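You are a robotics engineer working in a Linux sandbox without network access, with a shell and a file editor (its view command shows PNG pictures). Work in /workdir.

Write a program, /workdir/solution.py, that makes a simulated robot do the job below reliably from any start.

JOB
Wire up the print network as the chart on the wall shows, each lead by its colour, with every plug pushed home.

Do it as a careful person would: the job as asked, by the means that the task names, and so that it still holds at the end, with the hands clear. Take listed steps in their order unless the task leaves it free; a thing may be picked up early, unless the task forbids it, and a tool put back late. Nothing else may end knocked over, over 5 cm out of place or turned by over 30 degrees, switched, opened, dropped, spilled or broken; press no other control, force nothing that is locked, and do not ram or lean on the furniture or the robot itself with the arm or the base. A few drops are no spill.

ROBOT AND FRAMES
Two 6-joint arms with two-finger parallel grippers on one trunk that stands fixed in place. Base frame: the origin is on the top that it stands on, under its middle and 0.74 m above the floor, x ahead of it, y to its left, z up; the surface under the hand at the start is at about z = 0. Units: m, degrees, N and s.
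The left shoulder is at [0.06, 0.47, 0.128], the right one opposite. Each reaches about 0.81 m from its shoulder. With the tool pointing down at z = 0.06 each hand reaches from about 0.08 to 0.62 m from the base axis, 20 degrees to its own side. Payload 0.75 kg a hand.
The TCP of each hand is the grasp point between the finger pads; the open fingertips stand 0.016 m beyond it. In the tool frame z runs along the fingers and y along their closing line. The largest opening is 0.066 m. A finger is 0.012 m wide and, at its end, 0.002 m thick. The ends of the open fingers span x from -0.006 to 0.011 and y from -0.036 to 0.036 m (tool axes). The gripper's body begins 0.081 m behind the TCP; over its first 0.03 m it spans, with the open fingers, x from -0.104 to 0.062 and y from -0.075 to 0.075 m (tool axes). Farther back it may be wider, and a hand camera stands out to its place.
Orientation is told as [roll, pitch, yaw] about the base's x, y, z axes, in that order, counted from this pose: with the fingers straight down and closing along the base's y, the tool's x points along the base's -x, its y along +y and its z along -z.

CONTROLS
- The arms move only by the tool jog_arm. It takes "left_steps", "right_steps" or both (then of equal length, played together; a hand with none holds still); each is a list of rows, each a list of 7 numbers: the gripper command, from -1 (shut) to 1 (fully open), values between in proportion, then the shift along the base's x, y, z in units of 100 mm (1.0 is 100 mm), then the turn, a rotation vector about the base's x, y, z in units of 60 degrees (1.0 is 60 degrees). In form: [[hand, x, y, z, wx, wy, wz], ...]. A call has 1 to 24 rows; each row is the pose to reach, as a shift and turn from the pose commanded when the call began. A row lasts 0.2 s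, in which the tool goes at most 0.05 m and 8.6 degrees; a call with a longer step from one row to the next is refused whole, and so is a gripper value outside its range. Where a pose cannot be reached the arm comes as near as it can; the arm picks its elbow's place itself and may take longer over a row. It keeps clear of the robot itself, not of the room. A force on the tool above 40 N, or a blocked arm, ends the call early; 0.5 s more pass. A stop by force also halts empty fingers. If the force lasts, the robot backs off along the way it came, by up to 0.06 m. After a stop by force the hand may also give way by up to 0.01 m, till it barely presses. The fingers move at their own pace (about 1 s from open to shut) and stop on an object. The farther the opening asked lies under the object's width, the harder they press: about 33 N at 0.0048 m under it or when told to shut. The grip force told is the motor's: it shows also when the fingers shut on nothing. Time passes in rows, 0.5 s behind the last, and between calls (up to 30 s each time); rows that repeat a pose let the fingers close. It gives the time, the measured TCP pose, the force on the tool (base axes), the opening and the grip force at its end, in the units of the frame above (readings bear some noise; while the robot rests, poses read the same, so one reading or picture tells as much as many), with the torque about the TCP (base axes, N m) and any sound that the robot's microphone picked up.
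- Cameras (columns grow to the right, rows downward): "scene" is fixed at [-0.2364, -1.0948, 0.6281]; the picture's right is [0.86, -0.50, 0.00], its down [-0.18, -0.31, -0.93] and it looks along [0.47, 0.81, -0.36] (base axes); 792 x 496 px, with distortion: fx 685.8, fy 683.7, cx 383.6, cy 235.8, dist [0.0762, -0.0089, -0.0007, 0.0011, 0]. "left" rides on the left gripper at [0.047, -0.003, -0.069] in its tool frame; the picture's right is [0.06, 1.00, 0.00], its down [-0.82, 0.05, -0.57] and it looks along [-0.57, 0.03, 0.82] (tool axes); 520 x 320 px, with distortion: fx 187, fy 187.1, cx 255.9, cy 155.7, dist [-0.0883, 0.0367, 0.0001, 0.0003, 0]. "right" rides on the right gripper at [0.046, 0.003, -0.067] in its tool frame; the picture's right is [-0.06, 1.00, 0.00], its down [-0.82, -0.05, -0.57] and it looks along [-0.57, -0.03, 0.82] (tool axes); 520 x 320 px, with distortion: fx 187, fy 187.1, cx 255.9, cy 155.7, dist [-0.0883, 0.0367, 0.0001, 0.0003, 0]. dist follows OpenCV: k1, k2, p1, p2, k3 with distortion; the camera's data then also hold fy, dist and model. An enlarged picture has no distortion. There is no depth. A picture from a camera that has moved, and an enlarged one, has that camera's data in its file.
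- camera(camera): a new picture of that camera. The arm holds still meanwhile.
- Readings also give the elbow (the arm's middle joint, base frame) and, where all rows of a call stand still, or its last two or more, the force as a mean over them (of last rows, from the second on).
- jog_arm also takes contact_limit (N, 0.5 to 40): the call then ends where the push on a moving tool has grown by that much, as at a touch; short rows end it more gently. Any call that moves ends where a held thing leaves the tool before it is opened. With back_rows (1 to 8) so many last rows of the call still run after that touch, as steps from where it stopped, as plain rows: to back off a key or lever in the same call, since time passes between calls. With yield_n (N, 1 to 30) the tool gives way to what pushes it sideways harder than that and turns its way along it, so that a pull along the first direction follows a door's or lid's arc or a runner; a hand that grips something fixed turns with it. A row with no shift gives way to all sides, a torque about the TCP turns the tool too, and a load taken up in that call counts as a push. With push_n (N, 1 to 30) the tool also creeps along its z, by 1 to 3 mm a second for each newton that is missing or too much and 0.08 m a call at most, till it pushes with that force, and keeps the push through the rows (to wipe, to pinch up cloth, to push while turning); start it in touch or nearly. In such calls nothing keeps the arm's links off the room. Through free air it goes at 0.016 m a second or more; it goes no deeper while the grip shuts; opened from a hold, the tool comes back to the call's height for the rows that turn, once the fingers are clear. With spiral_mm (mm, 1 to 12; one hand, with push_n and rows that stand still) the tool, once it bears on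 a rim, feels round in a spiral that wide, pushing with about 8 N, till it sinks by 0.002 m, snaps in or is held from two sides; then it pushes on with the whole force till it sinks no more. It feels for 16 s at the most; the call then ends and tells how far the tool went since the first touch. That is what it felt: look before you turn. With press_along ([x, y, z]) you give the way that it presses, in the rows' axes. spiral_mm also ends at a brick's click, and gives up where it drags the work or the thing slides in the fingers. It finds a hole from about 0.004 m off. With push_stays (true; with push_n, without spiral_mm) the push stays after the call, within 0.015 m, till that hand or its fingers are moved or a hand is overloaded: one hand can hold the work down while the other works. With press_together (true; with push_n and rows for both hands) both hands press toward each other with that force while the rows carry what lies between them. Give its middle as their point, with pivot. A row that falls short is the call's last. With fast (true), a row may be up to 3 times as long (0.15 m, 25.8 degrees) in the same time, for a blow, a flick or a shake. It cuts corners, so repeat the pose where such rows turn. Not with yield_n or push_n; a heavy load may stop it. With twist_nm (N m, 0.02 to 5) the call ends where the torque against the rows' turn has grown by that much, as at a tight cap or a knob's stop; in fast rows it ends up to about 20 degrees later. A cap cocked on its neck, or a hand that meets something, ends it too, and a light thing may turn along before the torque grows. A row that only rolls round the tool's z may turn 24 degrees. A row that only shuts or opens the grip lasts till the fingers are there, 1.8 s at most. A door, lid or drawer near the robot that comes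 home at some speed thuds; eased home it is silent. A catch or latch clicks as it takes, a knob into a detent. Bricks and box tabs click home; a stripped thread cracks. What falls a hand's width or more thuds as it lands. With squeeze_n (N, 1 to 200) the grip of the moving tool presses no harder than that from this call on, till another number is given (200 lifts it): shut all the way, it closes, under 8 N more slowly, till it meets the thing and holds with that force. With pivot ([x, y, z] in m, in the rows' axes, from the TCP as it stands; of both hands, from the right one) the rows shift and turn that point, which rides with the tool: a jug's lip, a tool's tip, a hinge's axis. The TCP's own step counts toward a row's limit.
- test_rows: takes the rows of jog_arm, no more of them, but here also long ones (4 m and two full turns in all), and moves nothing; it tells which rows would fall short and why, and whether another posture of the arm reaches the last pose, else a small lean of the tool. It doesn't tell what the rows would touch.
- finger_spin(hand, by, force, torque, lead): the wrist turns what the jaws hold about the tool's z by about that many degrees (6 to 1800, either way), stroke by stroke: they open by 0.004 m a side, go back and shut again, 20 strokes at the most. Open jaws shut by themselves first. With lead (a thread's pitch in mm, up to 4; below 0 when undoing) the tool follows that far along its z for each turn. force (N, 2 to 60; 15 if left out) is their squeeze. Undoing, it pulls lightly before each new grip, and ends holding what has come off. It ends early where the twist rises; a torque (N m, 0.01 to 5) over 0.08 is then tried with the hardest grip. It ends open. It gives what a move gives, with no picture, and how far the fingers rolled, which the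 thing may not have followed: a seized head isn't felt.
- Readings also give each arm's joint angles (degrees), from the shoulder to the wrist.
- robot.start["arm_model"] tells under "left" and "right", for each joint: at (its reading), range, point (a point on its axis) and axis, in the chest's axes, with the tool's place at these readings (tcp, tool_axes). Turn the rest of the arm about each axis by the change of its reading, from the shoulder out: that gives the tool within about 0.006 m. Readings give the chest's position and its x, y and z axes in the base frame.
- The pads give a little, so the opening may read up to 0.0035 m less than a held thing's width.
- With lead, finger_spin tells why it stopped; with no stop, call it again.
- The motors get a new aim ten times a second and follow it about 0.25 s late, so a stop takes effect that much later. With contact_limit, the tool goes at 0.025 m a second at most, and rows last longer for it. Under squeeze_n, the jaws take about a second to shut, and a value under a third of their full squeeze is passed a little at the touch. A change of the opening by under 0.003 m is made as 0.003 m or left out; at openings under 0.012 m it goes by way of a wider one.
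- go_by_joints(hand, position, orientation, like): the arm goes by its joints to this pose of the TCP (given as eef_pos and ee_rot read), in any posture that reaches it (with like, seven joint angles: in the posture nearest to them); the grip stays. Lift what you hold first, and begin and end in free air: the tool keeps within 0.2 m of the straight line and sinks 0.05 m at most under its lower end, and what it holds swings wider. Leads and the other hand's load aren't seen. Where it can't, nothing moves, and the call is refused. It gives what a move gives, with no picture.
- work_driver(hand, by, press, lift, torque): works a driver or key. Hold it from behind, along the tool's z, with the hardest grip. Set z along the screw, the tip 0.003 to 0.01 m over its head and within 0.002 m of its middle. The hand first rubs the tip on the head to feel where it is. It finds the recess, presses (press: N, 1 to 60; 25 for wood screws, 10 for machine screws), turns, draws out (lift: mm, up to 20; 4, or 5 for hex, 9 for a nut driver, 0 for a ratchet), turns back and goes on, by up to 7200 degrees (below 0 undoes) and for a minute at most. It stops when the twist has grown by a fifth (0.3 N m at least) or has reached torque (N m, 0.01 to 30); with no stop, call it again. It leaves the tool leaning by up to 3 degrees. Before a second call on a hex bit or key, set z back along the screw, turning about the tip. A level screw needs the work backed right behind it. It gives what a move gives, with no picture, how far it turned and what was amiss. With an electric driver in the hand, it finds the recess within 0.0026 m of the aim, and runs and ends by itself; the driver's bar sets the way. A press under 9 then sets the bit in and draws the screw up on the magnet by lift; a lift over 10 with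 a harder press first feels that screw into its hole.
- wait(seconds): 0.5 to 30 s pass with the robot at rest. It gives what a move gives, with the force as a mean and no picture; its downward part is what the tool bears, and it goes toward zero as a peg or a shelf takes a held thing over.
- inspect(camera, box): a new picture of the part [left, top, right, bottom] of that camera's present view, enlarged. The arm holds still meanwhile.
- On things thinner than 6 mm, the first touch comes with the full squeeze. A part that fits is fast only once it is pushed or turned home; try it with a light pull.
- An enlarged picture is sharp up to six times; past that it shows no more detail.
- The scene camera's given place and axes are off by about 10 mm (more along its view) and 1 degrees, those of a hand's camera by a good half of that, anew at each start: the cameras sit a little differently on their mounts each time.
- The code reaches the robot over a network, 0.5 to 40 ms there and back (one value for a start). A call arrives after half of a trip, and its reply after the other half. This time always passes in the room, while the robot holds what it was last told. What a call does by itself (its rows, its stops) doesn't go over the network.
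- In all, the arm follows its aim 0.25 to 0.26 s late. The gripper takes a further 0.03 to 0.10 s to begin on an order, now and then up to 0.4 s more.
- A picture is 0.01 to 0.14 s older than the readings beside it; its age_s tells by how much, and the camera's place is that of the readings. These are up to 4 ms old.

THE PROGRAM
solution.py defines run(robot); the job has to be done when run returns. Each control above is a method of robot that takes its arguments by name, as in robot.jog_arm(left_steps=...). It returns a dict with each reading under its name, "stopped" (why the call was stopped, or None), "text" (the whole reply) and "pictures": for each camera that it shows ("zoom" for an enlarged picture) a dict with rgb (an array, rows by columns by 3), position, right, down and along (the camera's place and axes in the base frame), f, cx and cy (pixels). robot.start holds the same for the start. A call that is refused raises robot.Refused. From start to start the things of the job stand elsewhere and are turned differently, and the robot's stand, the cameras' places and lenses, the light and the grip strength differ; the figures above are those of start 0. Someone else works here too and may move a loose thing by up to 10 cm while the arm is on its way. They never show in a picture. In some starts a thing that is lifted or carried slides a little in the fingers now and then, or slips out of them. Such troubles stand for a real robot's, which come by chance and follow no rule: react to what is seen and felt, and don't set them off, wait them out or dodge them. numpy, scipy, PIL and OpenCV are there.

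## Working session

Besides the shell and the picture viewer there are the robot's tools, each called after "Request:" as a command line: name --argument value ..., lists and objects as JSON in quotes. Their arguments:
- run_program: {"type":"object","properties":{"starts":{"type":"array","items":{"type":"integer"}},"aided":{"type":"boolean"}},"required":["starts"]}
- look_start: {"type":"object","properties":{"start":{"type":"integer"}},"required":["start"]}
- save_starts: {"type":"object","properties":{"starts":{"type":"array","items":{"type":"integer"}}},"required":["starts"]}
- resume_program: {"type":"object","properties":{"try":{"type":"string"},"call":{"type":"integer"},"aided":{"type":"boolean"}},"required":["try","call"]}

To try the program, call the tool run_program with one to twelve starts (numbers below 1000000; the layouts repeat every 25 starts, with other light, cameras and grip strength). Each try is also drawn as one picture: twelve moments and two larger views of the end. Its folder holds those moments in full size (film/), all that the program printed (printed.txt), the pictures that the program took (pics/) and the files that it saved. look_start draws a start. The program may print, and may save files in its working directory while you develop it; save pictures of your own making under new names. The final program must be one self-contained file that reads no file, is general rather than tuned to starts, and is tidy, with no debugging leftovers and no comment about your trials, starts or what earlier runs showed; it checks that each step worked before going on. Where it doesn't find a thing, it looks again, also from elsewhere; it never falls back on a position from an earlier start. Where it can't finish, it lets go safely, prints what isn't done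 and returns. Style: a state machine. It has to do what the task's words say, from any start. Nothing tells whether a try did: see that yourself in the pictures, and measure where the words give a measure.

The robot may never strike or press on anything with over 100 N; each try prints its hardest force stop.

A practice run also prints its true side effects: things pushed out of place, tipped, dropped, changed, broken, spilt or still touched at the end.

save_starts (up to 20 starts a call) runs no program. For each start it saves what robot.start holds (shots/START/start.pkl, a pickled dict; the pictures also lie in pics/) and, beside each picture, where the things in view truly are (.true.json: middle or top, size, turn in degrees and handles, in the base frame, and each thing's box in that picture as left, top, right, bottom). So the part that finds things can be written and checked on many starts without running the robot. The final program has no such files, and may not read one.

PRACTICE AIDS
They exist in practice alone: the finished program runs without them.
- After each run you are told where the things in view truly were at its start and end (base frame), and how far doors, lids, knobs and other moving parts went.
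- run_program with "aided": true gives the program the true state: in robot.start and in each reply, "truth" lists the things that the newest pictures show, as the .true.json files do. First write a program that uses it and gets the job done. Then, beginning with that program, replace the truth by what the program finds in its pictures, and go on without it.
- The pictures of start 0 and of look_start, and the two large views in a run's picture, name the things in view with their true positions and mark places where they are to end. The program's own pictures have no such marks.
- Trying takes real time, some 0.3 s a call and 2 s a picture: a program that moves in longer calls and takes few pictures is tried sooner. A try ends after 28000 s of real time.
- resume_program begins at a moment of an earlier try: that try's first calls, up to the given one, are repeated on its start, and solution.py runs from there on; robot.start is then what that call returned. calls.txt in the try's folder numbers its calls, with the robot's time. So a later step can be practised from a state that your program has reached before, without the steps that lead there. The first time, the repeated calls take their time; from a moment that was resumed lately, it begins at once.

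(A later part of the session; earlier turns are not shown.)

View /workdir/v/fin1.png

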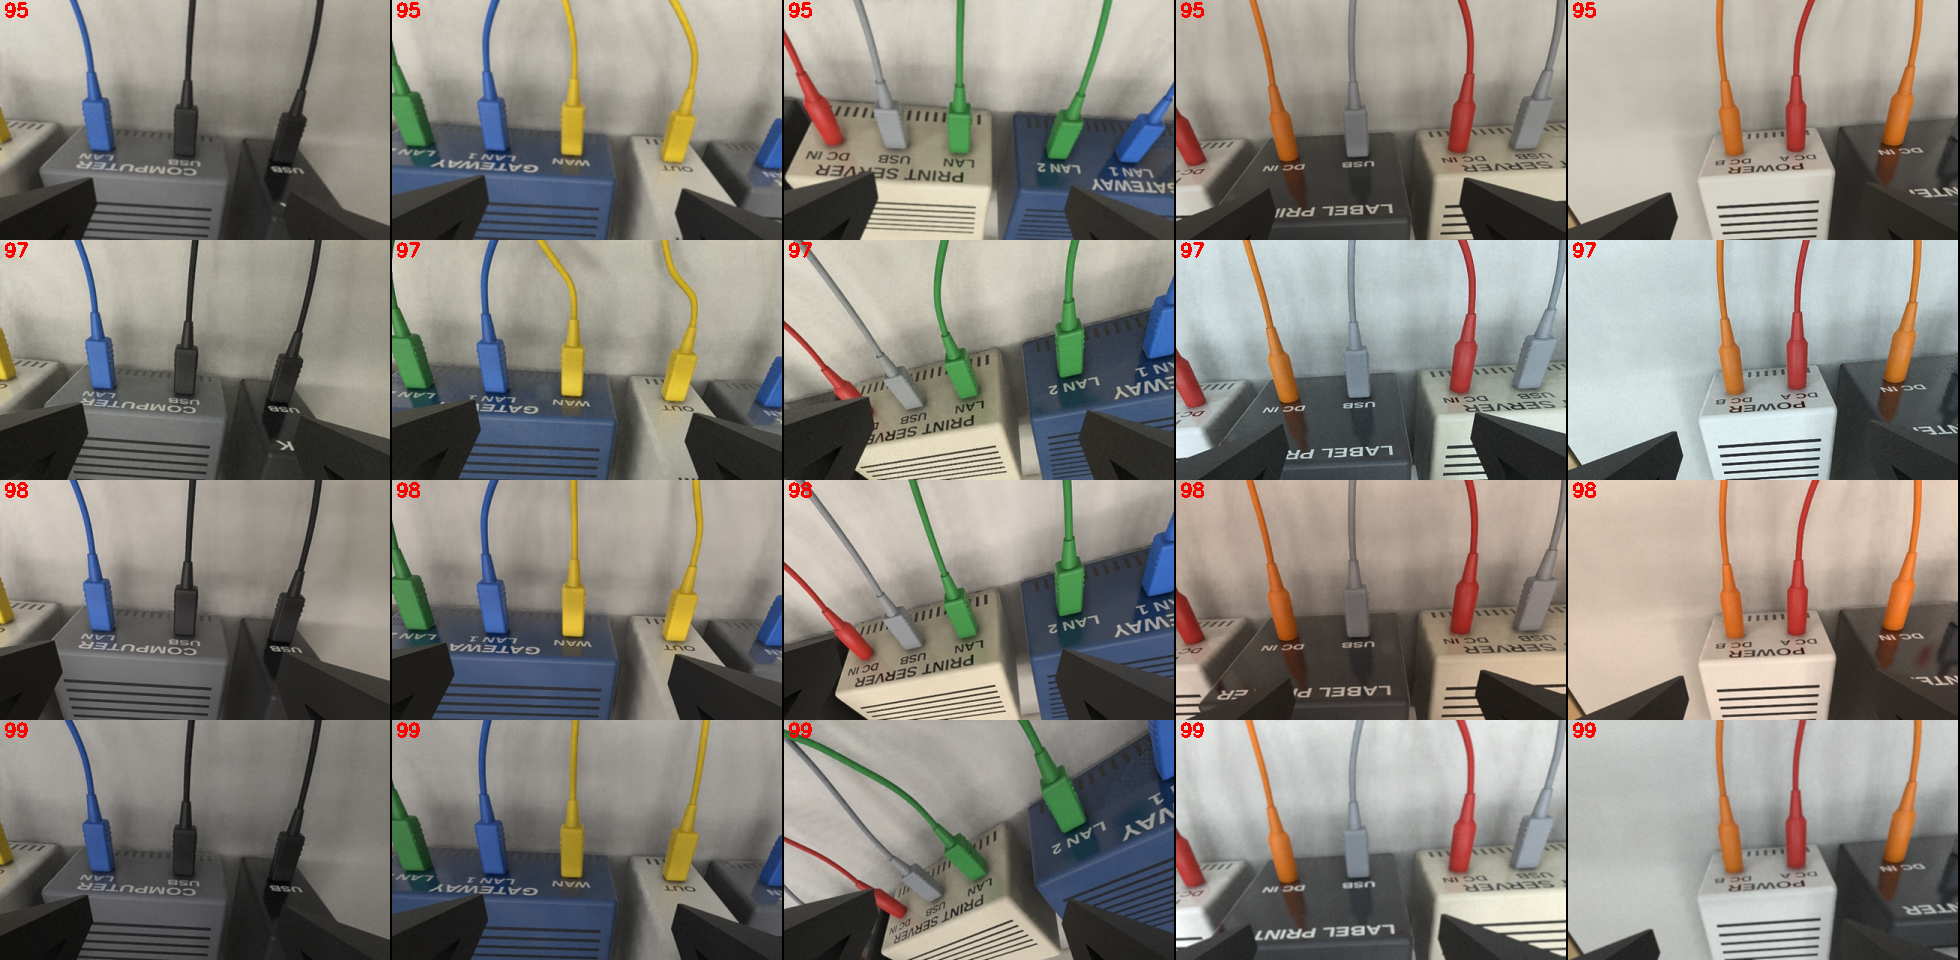

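View /workdir/v/fin2.png

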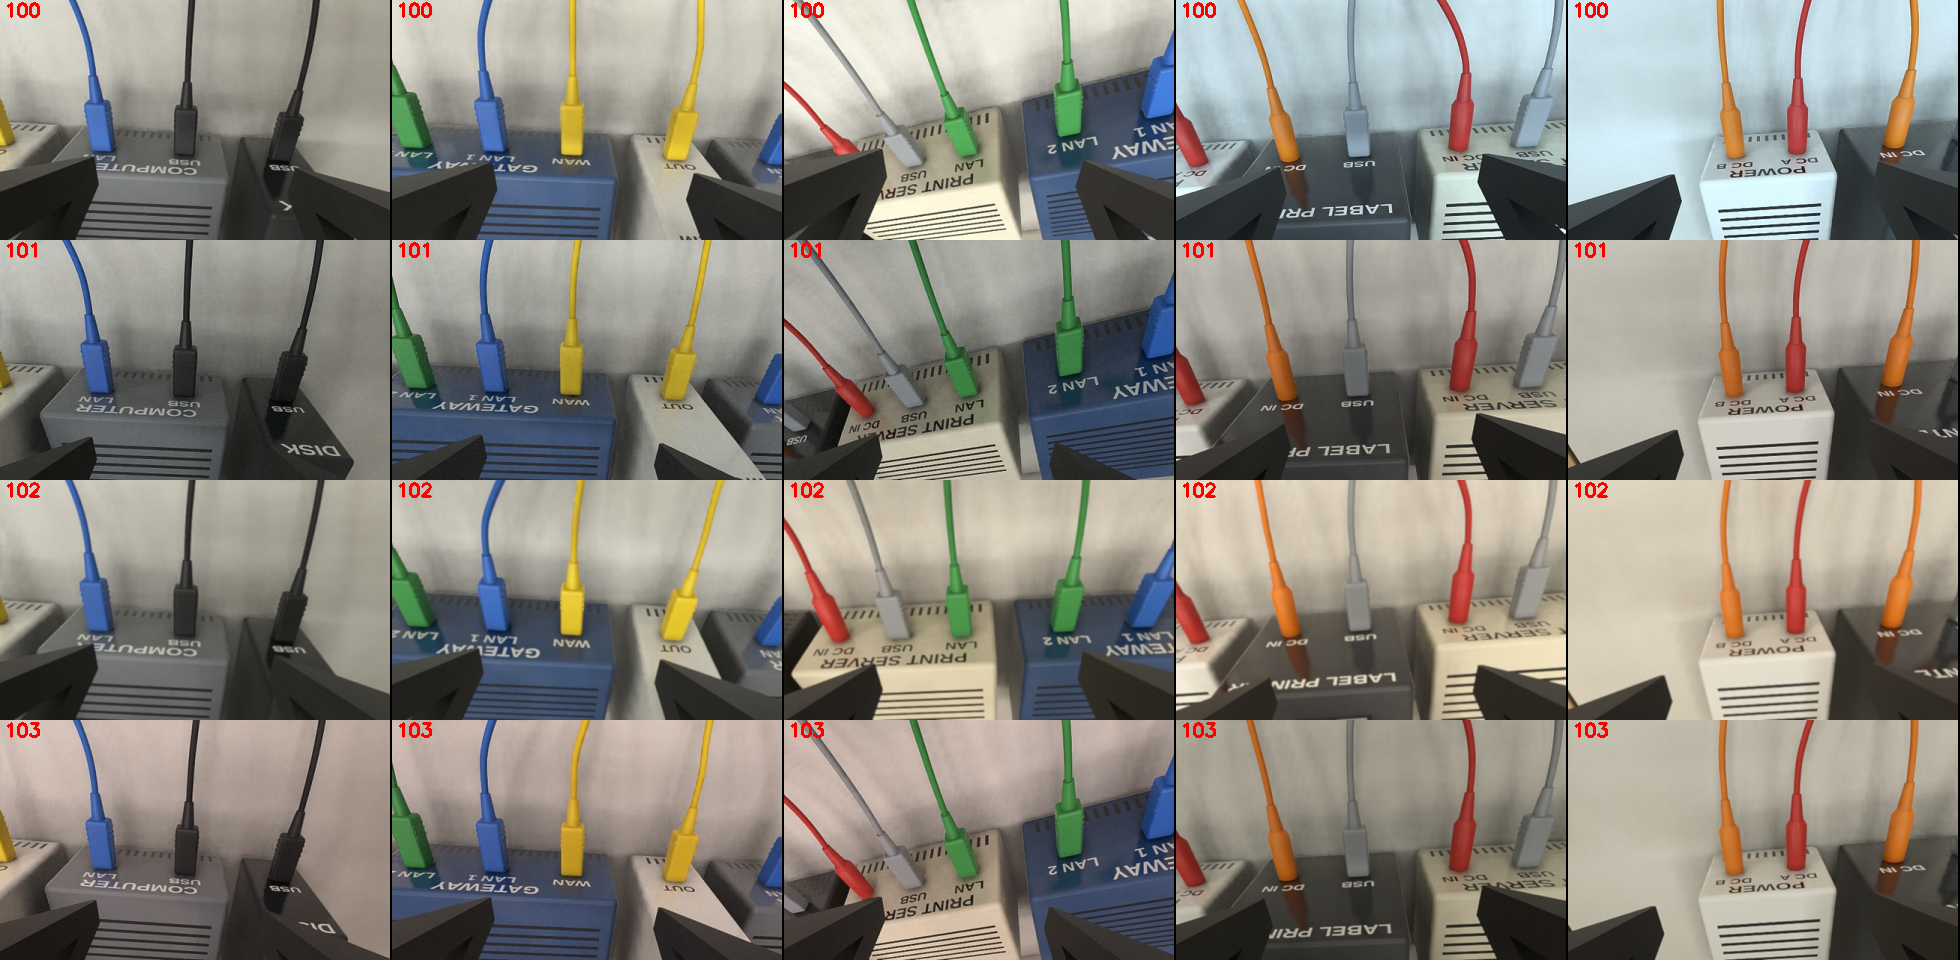

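```bash
cd /workdir && cat > sheet.py <<'EOF'
import sys,glob,cv2,numpy as np,os
d,a,b,cols,w=sys.argv[1],int(sys.argv[2]),int(sys.argv[3]),int(sys.argv[4]),int(sys.argv[5])
calls=[l.split() for l in open(f'runs/{d}/calls.txt') if l.strip().endswith('inspect')]
fs=sorted(glob.glob(f'runs/{d}/pics/*_zoom.png'),key=lambda f:int(os.path.basename(f).split('_')[0]))
print(len(calls),len(fs))
ims=[]
for c,f in zip(calls,fs):
    if a<=float(c[1])<=b:
        im=cv2.resize(cv2.imread(f),(w,w*320//520),interpolation=cv2.INTER_AREA)
        cv2.putText(im,f'#{c[0]} {c[1]}s',(3,14),0,0.45,(0,0,255),1); ims.append(im)
ims+=[ims[0]*0]*(-len(ims)%cols)
cv2.imwrite('v/sheet.png',np.vstack([np.hstack(ims[i:i+cols]) for i in range(0,len(ims),cols)]))
EOF
python3 sheet.py 064_start89 300 700 7 270
```

```text
102 102
```

View /workdir/v/sheet.png

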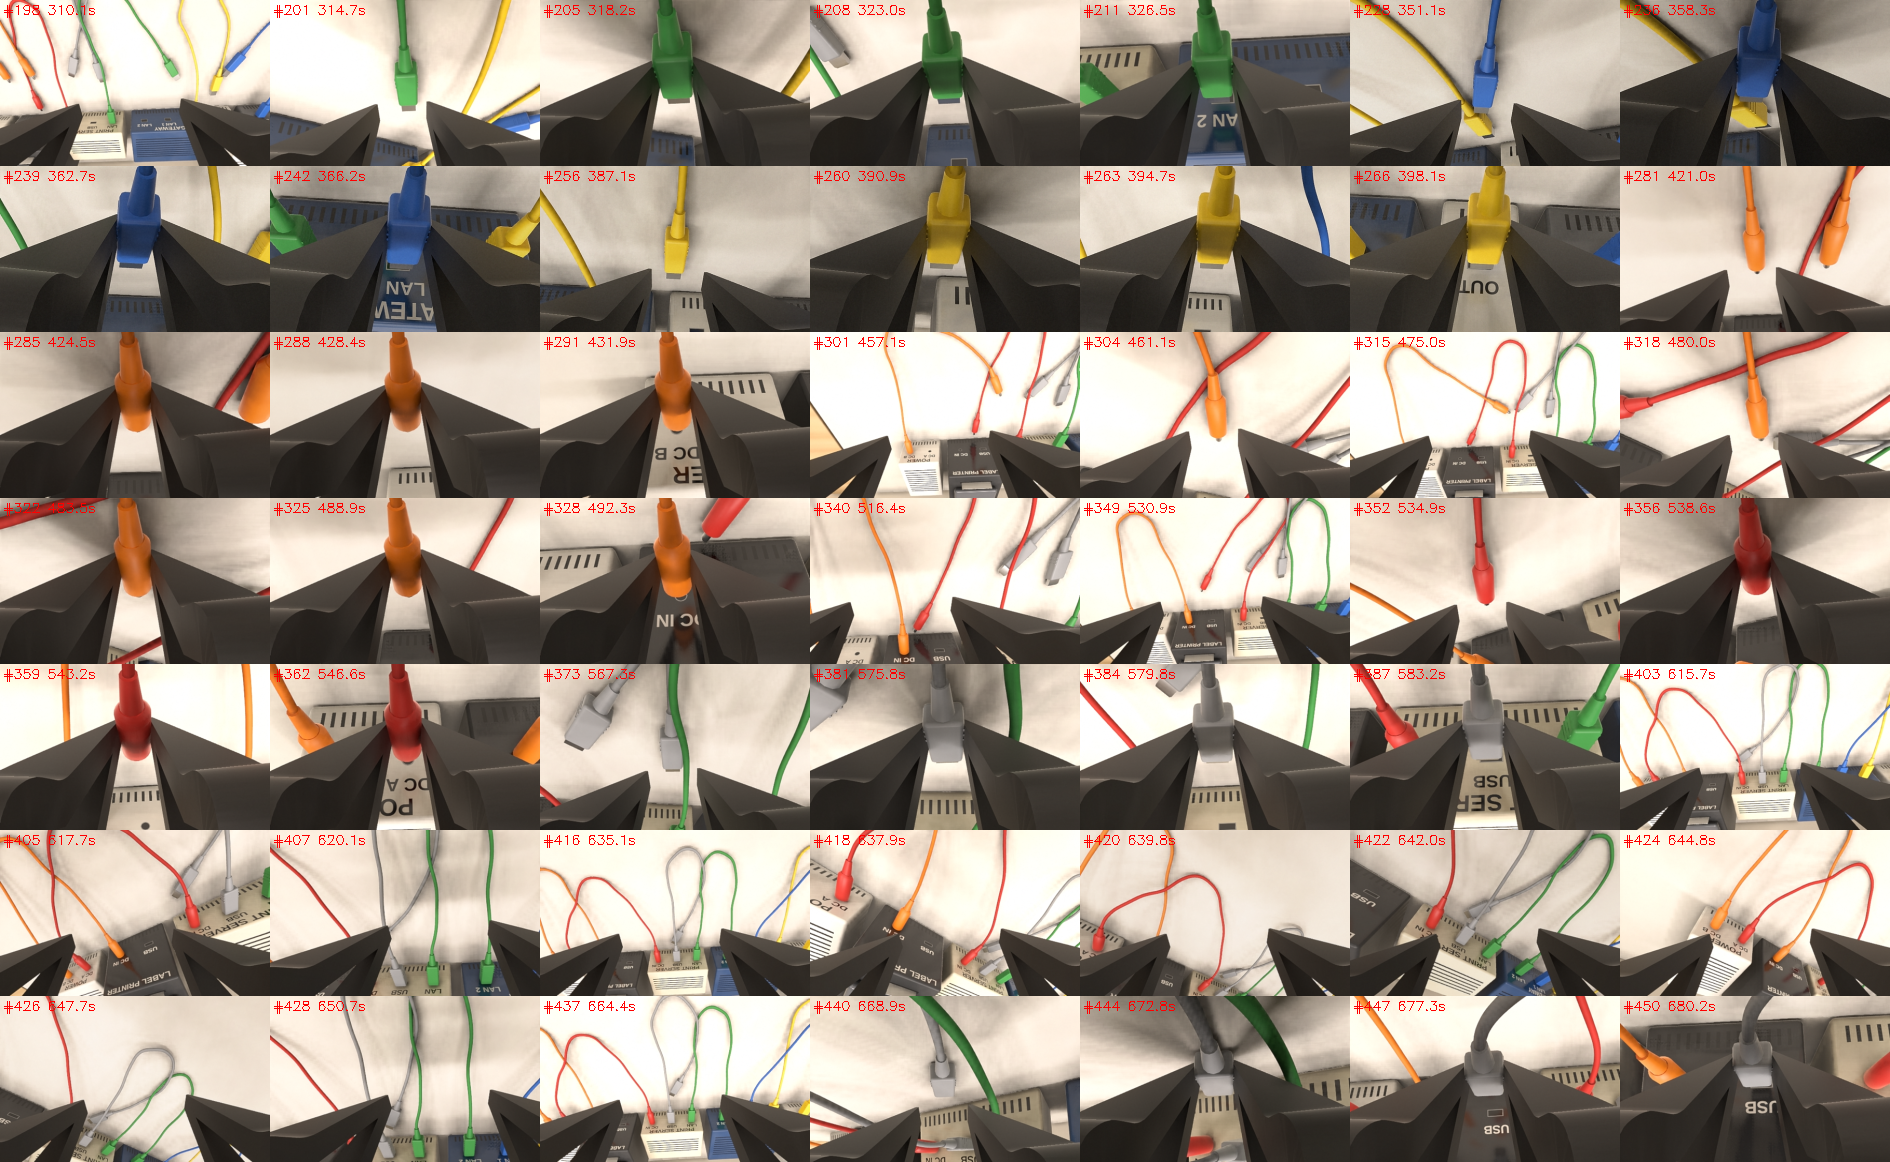

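Request:
run_program --starts '[104,105,106,107,108,109,110,111,112,113,115,116]' --aided false

```text
start 104: the program ran to its end; ended at 716 s after 452 calls; force stops 0; side effects: none; picture: runs/065_start104/film.png
truly, at the start (base frame, m): black usb lead middle [0.318, 0.29, 0.004]; black usb plug middle [0.435, 0.317, 0.006], turned -91.0 degrees; black usb plug middle [0.43, 0.263, 0.006], turned -90.0 degrees; blue network lead middle [0.21, 0.258, 0.003]; blue network plug middle [0.321, 0.224, 0.008], turned -126.0 degrees; blue network plug middle [0.305, 0.182, 0.007], turned -115.0 degrees; yellow network lead middle [0.31, 0.083, 0.003]; yellow network plug middle [0.423, 0.125, 0.007], turned -83.0 degrees; yellow network plug middle [0.429, 0.071, 0.007], turned -83.0 degrees; green network lead middle [0.304, -0.042, 0.003]; green network plug middle [0.415, 0.004, 0.007], turned -81.0 degrees; green network plug middle [0.424, -0.049, 0.007], turned -81.0 degrees; grey usb lead middle [0.212, -0.111, 0.003]; grey usb plug middle [0.326, -0.081, 0.006], turned -89.0 degrees; grey usb plug middle [0.327, -0.135, 0.006], turned -89.0 degrees; red power lead middle [0.27, -0.277, 0.003]
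truly, at the end (base frame, m): black usb lead middle [0.353, 0.306, 0.024]; black usb plug middle [0.449, 0.384, 0.046], turned -89.0 degrees; black usb plug middle [0.449, 0.311, 0.046], turned -89.0 degrees; blue network lead middle [0.357, 0.166, 0.024]; blue network plug middle [0.451, 0.251, 0.046], turned -90.0 degrees; blue network plug middle [0.451, 0.047, 0.046], turned -90.0 degrees; yellow network lead middle [0.338, 0.147, 0.022]; yellow network plug middle [0.451, 0.176, 0.045], turned -90.0 degrees; yellow network plug middle [0.451, 0.101, 0.046], turned -90.0 degrees; green network lead middle [0.337, -0.045, 0.023]; green network plug middle [0.451, -0.007, 0.045], turned -90.0 degrees; green network plug middle [0.452, -0.08, 0.046], turned -90.0 degrees; grey usb lead middle [0.339, -0.187, 0.024]; grey usb plug middle [0.449, -0.126, 0.046], turned -89.0 degrees; grey usb plug middle [0.45, -0.244, 0.046], turned -90.0 degrees; red power lead middle [0.347, -0.269, 0.024]
approach (COMPUTER LAN): the plug is not where it was

start 105: the program ran to its end; ended at 610 s after 404 calls; force stops 0; side effects: none; picture: runs/065_start105/film.png
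truly, at the start (base frame, m): black usb lead middle [0.274, 0.397, 0.003]; black usb plug middle [0.391, 0.41, 0.006], turned -97.0 degrees; black usb plug middle [0.385, 0.357, 0.006], turned -97.0 degrees; blue network lead middle [0.222, 0.199, 0.003]; blue network plug middle [0.337, 0.232, 0.007], turned -87.0 degrees; blue network plug middle [0.34, 0.178, 0.007], turned -87.0 degrees; yellow network lead middle [0.319, 0.225, 0.004]; yellow network plug middle [0.437, 0.242, 0.007], turned -94.0 degrees; yellow network plug middle [0.433, 0.188, 0.007], turned -94.0 degrees; green network lead middle [0.316, 0.137, 0.003]; green network plug middle [0.438, 0.139, 0.007], turned -107.0 degrees; green network plug middle [0.422, 0.087, 0.007], turned -107.0 degrees; grey usb lead middle [0.297, -0.138, 0.003]; grey usb plug middle [0.413, -0.118, 0.006], turned -94.0 degrees; grey usb plug middle [0.409, -0.172, 0.006], turned -94.0 degrees; red power lead middle [0.244, -0.311, 0.003]
truly, at the end (base frame, m): black usb lead middle [0.337, 0.346, 0.025]; black usb plug middle [0.449, 0.384, 0.046], turned -90.0 degrees; black usb plug middle [0.45, 0.311, 0.046], turned -90.0 degrees; blue network lead middle [0.349, 0.149, 0.023]; blue network plug middle [0.451, 0.251, 0.046], turned -90.0 degrees; blue network plug middle [0.452, 0.047, 0.046], turned -90.0 degrees; yellow network lead middle [0.337, 0.133, 0.022]; yellow network plug middle [0.451, 0.176, 0.045], turned -90.0 degrees; yellow network plug middle [0.451, 0.101, 0.046], turned -90.0 degrees; green network lead middle [0.395, -0.104, 0.022]; green network plug middle [0.451, -0.007, 0.046], turned -89.0 degrees; green network plug middle [0.451, -0.08, 0.046], turned -90.0 degrees;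 grey usb lead middle [0.339, -0.183, 0.023]; grey usb plug middle [0.449, -0.126, 0.046], turned -89.0 degrees; grey usb plug middle [0.449, -0.243, 0.045], turned -92.0 degrees; red power lead middle [0.346, -0.267, 0.024]

start 106: the program ran to its end; ended at 629 s after 407 calls; force stops 0; side effects: none; picture: runs/065_start106/film.png
truly, at the start (base frame, m): black usb lead middle [0.359, 0.342, 0.003]; black usb plug middle [0.464, 0.397, 0.006], turned -76.0 degrees; black usb plug middle [0.477, 0.344, 0.006], turned -76.0 degrees; blue network lead middle [0.324, 0.209, 0.003]; blue network plug middle [0.423, 0.276, 0.007], turned -69.0 degrees; blue network plug middle [0.442, 0.226, 0.007], turned -69.0 degrees; yellow network lead middle [0.352, 0.107, 0.003]; yellow network plug middle [0.472, 0.109, 0.007], turned -102.0 degrees; yellow network plug middle [0.46, 0.056, 0.007], turned -102.0 degrees; green network lead middle [0.369, -0.041, 0.003]; green network plug middle [0.478, 0.006, 0.007], turned -78.0 degrees; green network plug middle [0.489, -0.046, 0.007], turned -78.0 degrees; grey usb lead middle [0.261, -0.129, 0.003]; grey usb plug middle [0.37, -0.084, 0.006], turned -81.0 degrees; grey usb plug middle [0.379, -0.137, 0.006], turned -81.0 degrees; red power lead middle [0.361, -0.207, 0.003]
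truly, at the end (base frame, m): black usb lead middle [0.387, 0.346, 0.025]; black usb plug middle [0.499, 0.384, 0.046], turned -90.0 degrees; black usb plug middle [0.499, 0.311, 0.046], turned -89.0 degrees; blue network lead middle [0.397, 0.148, 0.028]; blue network plug middle [0.501, 0.251, 0.046], turned -90.0 degrees; blue network plug middle [0.501, 0.047, 0.046], turned -90.0 degrees; yellow network lead middle [0.387, 0.137, 0.022]; yellow network plug middle [0.5, 0.176, 0.045], turned -90.0 degrees; yellow network plug middle [0.501, 0.101, 0.046], turned -90.0 degrees; green network lead middle [0.387, -0.042, 0.023]; green network plug middle [0.501, -0.007, 0.045], turned -90.0 degrees; green network plug middle [0.501, -0.08, 0.046], turned -90.0 degrees; grey usb lead middle [0.389, -0.186, 0.025]; grey usb plug middle [0.499, -0.126, 0.047], turned -89.0 degrees; grey usb plug middle [0.5, -0.244, 0.046], turned -90.0 degrees; red power lead middle [0.396, -0.267, 0.024]

start 107: the program ran to its end; ended at 610 s after 403 calls; force stops 0; side effects: none; picture: runs/065_start107/film.png
truly, at the start (base frame, m): black usb lead middle [0.352, 0.425, 0.003]; black usb plug middle [0.462, 0.384, 0.006], turned -124.0 degrees; black usb plug middle [0.432, 0.339, 0.006], turned -124.0 degrees; blue network lead middle [0.328, 0.185, 0.003]; blue network plug middle [0.42, 0.261, 0.007], turned -64.0 degrees; blue network plug middle [0.444, 0.212, 0.007], turned -64.0 degrees; yellow network lead middle [0.338, 0.09, 0.003]; yellow network plug middle [0.443, 0.147, 0.007], turned -75.0 degrees; yellow network plug middle [0.458, 0.095, 0.007], turned -75.0 degrees; green network lead middle [0.353, -0.051, 0.003]; green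 network plug middle [0.459, 0.003, 0.007], turned -75.0 degrees; green network plug middle [0.473, -0.048, 0.007], turned -80.0 degrees; grey usb lead middle [0.287, -0.091, 0.004]; grey usb plug middle [0.405, -0.09, 0.007], turned -106.0 degrees; grey usb plug middle [0.39, -0.153, 0.006], turned -105.0 degrees; red power lead middle [0.345, -0.225, 0.003]
truly, at the end (base frame, m): black usb lead middle [0.388, 0.349, 0.025]; black usb plug middle [0.499, 0.384, 0.046], turned -90.0 degrees; black usb plug middle [0.499, 0.311, 0.046], turned -90.0 degrees; blue network lead middle [0.398, 0.15, 0.028]; blue network plug middle [0.501, 0.251, 0.046], turned -90.0 degrees; blue network plug middle [0.501, 0.047, 0.046], turned -90.0 degrees; yellow network lead middle [0.388, 0.133, 0.022]; yellow network plug middle [0.501, 0.176, 0.046], turned -90.0 degrees; yellow network plug middle [0.501, 0.101, 0.046], turned -90.0 degrees; green network lead middle [0.387, -0.045, 0.023]; green network plug middle [0.501, -0.007, 0.045], turned -90.0 degrees; green network plug middle [0.501, -0.08, 0.045], turned -90.0 degrees; grey usb lead middle [0.389, -0.184, 0.024]; grey usb plug middle [0.499, -0.126, 0.046], turned -90.0 degrees; grey usb plug middle [0.499, -0.244, 0.046], turned -89.0 degrees; red power lead middle [0.432, -0.276, 0.036]

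start 108: the program ran to its end; ended at 652 s after 447 calls; force stops 0; side effects: none; picture: runs/065_start108/film.png
truly, at the start (base frame, m): black usb lead middle [0.305, 0.467, 0.003]; black usb plug middle [0.419, 0.438, 0.006], turned -118.0 degrees; black usb plug middle [0.394, 0.39, 0.006], turned -118.0 degrees; blue network lead middle [0.319, 0.356, 0.003]; blue network plug middle [0.43, 0.309, 0.007], turned -126.0 degrees; blue network plug middle [0.398, 0.265, 0.007], turned -126.0 degrees; yellow network lead middle [0.287, 0.126, 0.003]; yellow network plug middle [0.401, 0.165, 0.007], turned -84.0 degrees; yellow network plug middle [0.406, 0.111, 0.007], turned -85.0 degrees; green network lead middle [0.341, 0.055, 0.003]; green network plug middle [0.46, 0.067, 0.007], turned -98.0 degrees; green network plug middle [0.453, 0.013, 0.007], turned -98.0 degrees; grey usb lead middle [0.352, -0.128, 0.007]; grey usb plug middle [0.466, -0.071, 0.006], turned -70.0 degrees; grey usb plug middle [0.46, -0.137, 0.009], turned -75.0 degrees; red power lead middle [0.284, -0.213, 0.003]
truly, at the end (base frame, m): black usb lead middle [0.387, 0.397, 0.025]; black usb plug middle [0.499, 0.434, 0.046], turned -90.0 degrees; black usb plug middle [0.499, 0.361, 0.047], turned -90.0 degrees; blue network lead middle [0.397, 0.198, 0.028]; blue network plug middle [0.501, 0.301, 0.046], turned -90.0 degrees; blue network plug middle [0.501, 0.097, 0.046], turned -90.0 degrees; yellow network lead middle [0.387, 0.189, 0.023]; yellow network plug middle [0.501, 0.226, 0.046], turned -90.0 degrees; yellow network plug middle [0.501, 0.151, 0.046], turned -90.0 degrees; green network lead middle [0.387, 0.005, 0.023]; green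 network plug middle [0.501, 0.043, 0.045], turned -90.0 degrees; green network plug middle [0.501, -0.03, 0.046], turned -90.0 degrees; grey usb lead middle [0.389, -0.134, 0.024]; grey usb plug middle [0.5, -0.076, 0.046], turned -90.0 degrees; grey usb plug middle [0.499, -0.194, 0.046], turned -90.0 degrees; red power lead middle [0.397, -0.222, 0.024]
grasp (PRINT SERVER LAN): something is in the hand's way
examine (PRINT SERVER DC IN): the plug has slid too far in the fingers

start 109: the program ran to its end; ended at 649 s after 438 calls; force stops 0; side effects: none; picture: runs/065_start109/film.png
truly, at the start (base frame, m): black usb lead middle [0.275, 0.385, 0.003]; black usb plug middle [0.388, 0.351, 0.006], turned -120.0 degrees; black usb plug middle [0.361, 0.304, 0.006], turned -120.0 degrees; blue network lead middle [0.298, 0.265, 0.003]; blue network plug middle [0.414, 0.234, 0.007], turned -118.0 degrees; blue network plug middle [0.388, 0.186, 0.007], turned -118.0 degrees; yellow network lead middle [0.344, 0.134, 0.003]; yellow network plug middle [0.463, 0.123, 0.007], turned -108.0 degrees; yellow network plug middle [0.447, 0.072, 0.007], turned -108.0 degrees; green network lead middle [0.344, -0.023, 0.003]; green network plug middle [0.46, 0.01, 0.007], turned -87.0 degrees; green network plug middle [0.462, -0.044, 0.007], turned -87.0 degrees; grey usb lead middle [0.273, -0.099, 0.003]; grey usb plug middle [0.391, -0.088, 0.006], turned -98.0 degrees; grey usb plug middle [0.384, -0.141, 0.006], turned -98.0 degrees; red power lead middle [0.231, -0.179, 0.003]
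truly, at the end (base frame, m): black usb lead middle [0.403, 0.306, 0.026]; black usb plug middle [0.499, 0.384, 0.046], turned -90.0 degrees; black usb plug middle [0.5, 0.311, 0.046], turned -90.0 degrees; blue network lead middle [0.405, 0.167, 0.026]; blue network plug middle [0.501, 0.251, 0.045], turned -90.0 degrees; blue network plug middle [0.501, 0.047, 0.046], turned -91.0 degrees; yellow network lead middle [0.389, 0.14, 0.02]; yellow network plug middle [0.501, 0.176, 0.045], turned -90.0 degrees; yellow network plug middle [0.501, 0.101, 0.046], turned -90.0 degrees; green network lead middle [0.387, -0.044, 0.024]; green network plug middle [0.501, -0.007, 0.046], turned -90.0 degrees; green network plug middle [0.502, -0.08, 0.046], turned -90.0 degrees; grey usb lead middle [0.389, -0.185, 0.025]; grey usb plug middle [0.499, -0.126, 0.047], turned -90.0 degrees; grey usb plug middle [0.499, -0.244, 0.046], turned -90.0 degrees; red power lead middle [0.397, -0.268, 0.023]
approach (POWER DC A): the plug is not where it was
grasp (POWER DC A): the fingers don't hold the plug
grasp (POWER DC A): the fingers don't hold the plug

start 110: the program ran to its end; ended at 659 s after 431 calls; force stops 0; side effects: none; picture: runs/065_start110/film.png
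truly, at the start (base frame, m): black usb lead middle [0.31, 0.28, 0.003]; black usb plug middle [0.427, 0.295, 0.006], turned -96.0 degrees; black usb plug middle [0.422, 0.242, 0.006], turned -96.0 degrees; blue network lead middle [0.215, 0.18, 0.003]; blue network plug middle [0.324, 0.231, 0.007], turned -78.0 degrees; blue network plug middle [0.335, 0.178, 0.007], turned -78.0 degrees; yellow network lead middle [0.311, 0.079, 0.003]; yellow network plug middle [0.415, 0.138, 0.007], turned -73.0 degrees; yellow network plug middle [0.43, 0.087, 0.007], turned -73.0 degrees; green network lead middle [0.263, -0.04, 0.004]; green network plug middle [0.353, 0.039, 0.007], turned -62.0 degrees; green network plug middle [0.379, -0.008, 0.007], turned -62.0 degrees; grey usb lead middle [0.241, -0.068, 0.003]; grey usb plug middle [0.359, -0.057, 0.007], turned -98.0 degrees; grey usb plug middle [0.35, -0.111, 0.006], turned -93.0 degrees; red power lead middle [0.323, -0.246, 0.003]
truly, at the end (base frame, m): black usb lead middle [0.337, 0.347, 0.025]; black usb plug middle [0.449, 0.384, 0.046], turned -90.0 degrees; black usb plug middle [0.449, 0.311, 0.047], turned -90.0 degrees; blue network lead middle [0.348, 0.15, 0.026]; blue network plug middle [0.451, 0.251, 0.046], turned -90.0 degrees; blue network plug middle [0.451, 0.047, 0.046], turned -90.0 degrees; yellow network lead middle [0.339, 0.146, 0.02]; yellow network plug middle [0.451, 0.177, 0.046], turned -90.0 degrees; yellow network plug middle [0.451, 0.101, 0.046], turned -90.0 degrees; green network lead middle [0.346, -0.075, 0.025]; green network plug middle [0.452, -0.007, 0.046], turned -90.0 degrees; green network plug middle [0.451, -0.08, 0.046], turned -90.0 degrees; grey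 usb lead middle [0.34, -0.173, 0.023]; grey usb plug middle [0.449, -0.126, 0.046], turned -90.0 degrees; grey usb plug middle [0.449, -0.243, 0.046], turned -92.0 degrees; red power lead middle [0.347, -0.268, 0.024]

start 111: the program ran to its end; ended at 704 s after 460 calls; force stops 0; side effects: none; picture: runs/065_start111/film.png
truly, at the start (base frame, m): black usb lead middle [0.256, 0.324, 0.003]; black usb plug middle [0.368, 0.362, 0.006], turned -85.0 degrees; black usb plug middle [0.373, 0.308, 0.006], turned -85.0 degrees; blue network lead middle [0.324, 0.189, 0.003]; blue network plug middle [0.427, 0.25, 0.007], turned -72.0 degrees; blue network plug middle [0.444, 0.2, 0.007], turned -71.0 degrees; yellow network lead middle [0.262, 0.111, 0.003]; yellow network plug middle [0.379, 0.141, 0.007], turned -88.0 degrees; yellow network plug middle [0.38, 0.087, 0.007], turned -89.0 degrees; green network lead middle [0.273, 0.008, 0.003]; green network plug middle [0.397, 0.022, 0.007], turned -94.0 degrees; green network plug middle [0.382, -0.031, 0.007], turned -97.0 degrees; grey usb lead middle [0.211, -0.066, 0.003]; grey usb plug middle [0.322, -0.085, 0.006], turned -113.0 degrees; grey usb plug middle [0.312, -0.133, 0.006], turned -118.0 degrees; red power lead middle [0.256, -0.202, 0.003]
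truly, at the end (base frame, m): black usb lead middle [0.337, 0.346, 0.025]; black usb plug middle [0.449, 0.384, 0.046], turned -90.0 degrees; black usb plug middle [0.449, 0.311, 0.046], turned -90.0 degrees; blue network lead middle [0.348, 0.15, 0.027]; blue network plug middle [0.451, 0.251, 0.046], turned -90.0 degrees; blue network plug middle [0.451, 0.047, 0.046], turned -90.0 degrees; yellow network lead middle [0.339, 0.127, 0.021]; yellow network plug middle [0.451, 0.176, 0.046], turned -90.0 degrees; yellow network plug middle [0.451, 0.101, 0.046], turned -90.0 degrees; green network lead middle [0.337, -0.046, 0.024]; green network plug middle [0.451, -0.007, 0.046], turned -90.0 degrees; green network plug middle [0.451, -0.08, 0.047], turned -90.0 degrees; grey usb lead middle [0.339, -0.184, 0.025]; grey usb plug middle [0.449, -0.126, 0.047], turned -90.0 degrees; grey usb plug middle [0.449, -0.244, 0.046], turned -90.0 degrees; red power lead middle [0.347, -0.269, 0.025]
grasp (GATEWAY LAN 1): something is in the hand's way

start 112: the program ran to its end; ended at 660 s after 421 calls; force stops 0; side effects: none; picture: runs/065_start112/film.png
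truly, at the start (base frame, m): black usb lead middle [0.252, 0.425, 0.003]; black usb plug middle [0.369, 0.44, 0.006], turned -96.0 degrees; black usb plug middle [0.363, 0.387, 0.006], turned -96.0 degrees; blue network lead middle [0.249, 0.312, 0.003]; blue network plug middle [0.369, 0.322, 0.007], turned -98.0 degrees; blue network plug middle [0.361, 0.269, 0.007], turned -98.0 degrees; yellow network lead middle [0.191, 0.182, 0.003]; yellow network plug middle [0.311, 0.175, 0.007], turned -105.0 degrees; yellow network plug middle [0.301, 0.143, 0.007], turned -96.0 degrees; green network lead middle [0.257, 0.093, 0.003]; green network plug middle [0.371, 0.062, 0.007], turned -121.0 degrees; green network plug middle [0.348, 0.013, 0.007], turned -118.0 degrees; grey usb lead middle [0.259, -0.072, 0.004]; grey usb plug middle [0.382, -0.051, 0.006], turned -92.0 degrees; grey usb plug middle [0.366, -0.098, 0.006], turned -89.0 degrees; red power lead middle [0.222, -0.137, 0.004]
truly, at the end (base frame, m): black usb lead middle [0.287, 0.396, 0.025]; black usb plug middle [0.399, 0.434, 0.046], turned -90.0 degrees; black usb plug middle [0.399, 0.361, 0.046], turned -90.0 degrees; blue network lead middle [0.297, 0.198, 0.028]; blue network plug middle [0.401, 0.301, 0.046], turned -90.0 degrees; blue network plug middle [0.401, 0.097, 0.046], turned -90.0 degrees; yellow network lead middle [0.287, 0.189, 0.023]; yellow network plug middle [0.401, 0.226, 0.046], turned -90.0 degrees; yellow network plug middle [0.401, 0.151, 0.045], turned -90.0 degrees; green network lead middle [0.287, 0.006, 0.023]; green network plug middle [0.401, 0.043, 0.046], turned -90.0 degrees; green network plug middle [0.401, -0.03, 0.046], turned -90.0 degrees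; grey usb lead middle [0.29, -0.141, 0.022]; grey usb plug middle [0.399, -0.077, 0.046], turned -87.0 degrees; grey usb plug middle [0.4, -0.194, 0.046], turned -90.0 degrees; red power lead middle [0.297, -0.219, 0.026]

start 113: the program ran to its end; ended at 594 s after 396 calls; force stops 0; side effects: none; picture: runs/065_start113/film.png
truly, at the start (base frame, m): black usb lead middle [0.304, 0.352, 0.003]; black usb plug middle [0.411, 0.401, 0.006], turned -77.0 degrees; black usb plug middle [0.42, 0.357, 0.006], turned -78.0 degrees; blue network lead middle [0.325, 0.297, 0.005]; blue network plug middle [0.442, 0.264, 0.007], turned -118.0 degrees; blue network plug middle [0.414, 0.217, 0.007], turned -120.0 degrees; yellow network lead middle [0.363, 0.109, 0.003]; yellow network plug middle [0.48, 0.137, 0.007], turned -90.0 degrees; yellow network plug middle [0.48, 0.083, 0.007], turned -90.0 degrees; green network lead middle [0.322, 0.002, 0.003]; green network plug middle [0.441, -0.003, 0.007], turned -106.0 degrees; green network plug middle [0.427, -0.055, 0.007], turned -106.0 degrees; grey usb lead middle [0.344, -0.127, 0.003]; grey usb plug middle [0.46, -0.106, 0.006], turned -93.0 degrees; grey usb plug middle [0.458, -0.16, 0.006], turned -93.0 degrees; red power lead middle [0.36, -0.298, 0.003]
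truly, at the end (base frame, m): black usb lead middle [0.387, 0.348, 0.024]; black usb plug middle [0.499, 0.384, 0.046], turned -90.0 degrees; black usb plug middle [0.499, 0.311, 0.046], turned -90.0 degrees; blue network lead middle [0.397, 0.148, 0.027]; blue network plug middle [0.501, 0.251, 0.045], turned -90.0 degrees; blue network plug middle [0.501, 0.047, 0.045], turned -90.0 degrees; yellow network lead middle [0.387, 0.138, 0.023]; yellow network plug middle [0.501, 0.176, 0.046], turned -90.0 degrees; yellow network plug middle [0.501, 0.101, 0.046], turned -90.0 degrees; green network lead middle [0.387, -0.042, 0.024]; green network plug middle [0.501, -0.007, 0.046], turned -90.0 degrees; green network plug middle [0.501, -0.08, 0.047], turned -90.0 degrees; grey usb lead middle [0.389, -0.184, 0.024]; grey usb plug middle [0.5, -0.126, 0.046], turned -90.0 degrees; grey usb plug middle [0.5, -0.244, 0.046], turned -90.0 degrees; red power lead middle [0.405, -0.27, 0.018]

start 115: the program ran to its end; ended at 1079 s after 705 calls; force stops 0; side effects: none; picture: runs/065_start115/film.png
truly, at the start (base frame, m): black usb lead middle [0.28, 0.286, 0.003]; black usb plug middle [0.365, 0.368, 0.006], turned -59.0 degrees; black usb plug middle [0.392, 0.321, 0.006], turned -59.0 degrees; blue network lead middle [0.198, 0.24, 0.004]; blue network plug middle [0.317, 0.257, 0.007], turned -94.0 degrees; blue network plug middle [0.312, 0.203, 0.007], turned -95.0 degrees; yellow network lead middle [0.188, 0.09, 0.003]; yellow network plug middle [0.303, 0.127, 0.007], turned -81.0 degrees; yellow network plug middle [0.306, 0.077, 0.007], turned -85.0 degrees; green network lead middle [0.191, 0.008, 0.003]; green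 network plug middle [0.308, -0.001, 0.007], turned -106.0 degrees; green network plug middle [0.298, -0.052, 0.007], turned -108.0 degrees; grey usb lead middle [0.245, -0.117, 0.003]; grey usb plug middle [0.363, -0.105, 0.006], turned -98.0 degrees; grey usb plug middle [0.356, -0.159, 0.006], turned -98.0 degrees; red power lead middle [0.23, -0.316, 0.003]
truly, at the end (base frame, m): black usb lead middle [0.287, 0.347, 0.024]; black usb plug middle [0.399, 0.384, 0.046], turned -90.0 degrees; black usb plug middle [0.399, 0.311, 0.046], turned -90.0 degrees; blue network lead middle [0.298, 0.151, 0.028]; blue network plug middle [0.401, 0.251, 0.046], turned -90.0 degrees; blue network plug middle [0.401, 0.048, 0.046], turned -91.0 degrees; yellow network lead middle [0.288, 0.13, 0.022]; yellow network plug middle [0.401, 0.176, 0.045], turned -90.0 degrees; yellow network plug middle [0.401, 0.101, 0.046], turned -90.0 degrees; green network lead middle [0.287, -0.042, 0.023]; green network plug middle [0.401, -0.007, 0.046], turned -90.0 degrees; green network plug middle [0.402, -0.08, 0.046], turned -90.0 degrees; grey usb lead middle [0.29, -0.193, 0.025]; grey usb plug middle [0.399, -0.126, 0.046], turned -90.0 degrees; grey usb plug middle [0.399, -0.244, 0.047], turned -90.0 degrees; red power lead middle [0.304, -0.267, 0.02]
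take_cord (POWER DC A): no place to take the cord
take_cord (LABEL PRINTER DC IN): the fingers don't hold the cord alone
take_cord (LABEL PRINTER DC IN): the fingers don't hold the cord alone
take_cord (POWER DC B): the fingers don't hold the cord alone
lift (POWER DC B): a cord is caught between the fingers
take_cord (LABEL PRINTER USB): no place to take the cord
approach (POWER DC B): the plug is not where it was
take_cord (LABEL PRINTER USB): no place to take the cord
take_cord (POWER DC B): the fingers don't hold the cord alone
take_cord (LABEL PRINTER USB): no place to take the cord
take_cord (LABEL PRINTER USB): no place to take the cord
take_cord (LABEL PRINTER USB): no place to take the cord
take_cord (LABEL PRINTER USB): no place to take the cord
take_cord (LABEL PRINTER USB): no place to take the cord
take_cord (LABEL PRINTER USB): no place to take the cord
take_cord (LABEL PRINTER USB): no place to take the cord
take_cord (LABEL PRINTER USB): no place to take the cord
take_cord (LABEL PRINTER USB): no place to take the cord
take_cord (LABEL PRINTER USB): no place to take the cord
take_cord (LABEL PRINTER USB): no place to take the cord
take_cord (LABEL PRINTER USB): no place to take the cord
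take_cord (LABEL PRINTER USB): the fingers don't hold the cord alone

start 116: the program ran to its end; ended at 656 s after 431 calls; force stops 0; side effects: none; picture: runs/065_start116/film.png
truly, at the start (base frame, m): black usb lead middle [0.27, 0.281, 0.003]; black usb plug middle [0.389, 0.306, 0.006], turned -91.0 degrees; black usb plug middle [0.379, 0.251, 0.006], turned -87.0 degrees; blue network lead middle [0.19, 0.246, 0.004]; blue network plug middle [0.311, 0.289, 0.007], turned -84.0 degrees; blue network plug middle [0.299, 0.228, 0.007], turned -74.0 degrees; yellow network lead middle [0.186, 0.152, 0.003]; yellow network plug middle [0.302, 0.181, 0.007], turned -89.0 degrees; yellow network plug middle [0.304, 0.127, 0.007], turned -89.0 degrees; green network lead middle [0.187, 0.055, 0.003]; green network plug middle [0.3, 0.094, 0.007], turned -84.0 degrees; green network plug middle [0.306, 0.04, 0.007], turned -84.0 degrees; grey usb lead middle [0.261, -0.05, 0.003]; grey usb plug middle [0.377, -0.032, 0.006], turned -94.0 degrees; grey usb plug middle [0.373, -0.085, 0.006], turned -94.0 degrees; red power lead middle [0.199, -0.24, 0.003]
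truly, at the end (base frame, m): black usb lead middle [0.288, 0.395, 0.024]; black usb plug middle [0.399, 0.434, 0.046], turned -90.0 degrees; black usb plug middle [0.399, 0.361, 0.046], turned -90.0 degrees; blue network lead middle [0.298, 0.2, 0.028]; blue network plug middle [0.402, 0.301, 0.046], turned -90.0 degrees; blue network plug middle [0.401, 0.097, 0.046], turned -90.0 degrees; yellow network lead middle [0.288, 0.179, 0.022]; yellow network plug middle [0.402, 0.226, 0.046], turned -90.0 degrees; yellow network plug middle [0.401, 0.151, 0.046], turned -90.0 degrees; green network lead middle [0.287, 0.005, 0.023]; green network plug middle [0.401, 0.043, 0.045], turned -91.0 degrees; green network plug middle [0.401, -0.03, 0.046], turned -90.0 degrees; grey usb lead middle [0.289, -0.136, 0.024]; grey usb plug middle [0.399, -0.076, 0.046], turned -90.0 degrees; grey usb plug middle [0.399, -0.194, 0.046], turned -90.0 degrees; red power lead middle [0.297, -0.222, 0.023]
approach (COMPUTER LAN): the plug is not where it was
```

```bash
cd /workdir && python3 - <<'EOF'
import glob,cv2,numpy as np,os
def sheet(starts,out):
    rows=[]
    for s in starts:
        fs=sorted(glob.glob(f'runs/065_start{s}/pics/*_zoom.png'),key=lambda f:int(os.path.basename(f).split('_')[0]))[-5:]
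        ims=[]
        for f in fs:
            im=cv2.resize(cv2.imread(f)[50:260],(330,133),interpolation=cv2.INTER_AREA)
            cv2.putText(im,str(s),(4,16),0,0.55,(0,0,255),2); ims.append(cv2.copyMakeBorder(im,0,2,0,2,0))
        rows.append(np.hstack(ims))
    cv2.imwrite(out,np.vstack(rows))
sheet([104,105,106,107,108,109],'v/fin1.png'); sheet([110,111,112,113,115,116],'v/fin2.png')
EOF
grep -l "Not done" runs/065_*/printed.txt
```

```text
(no output)
```

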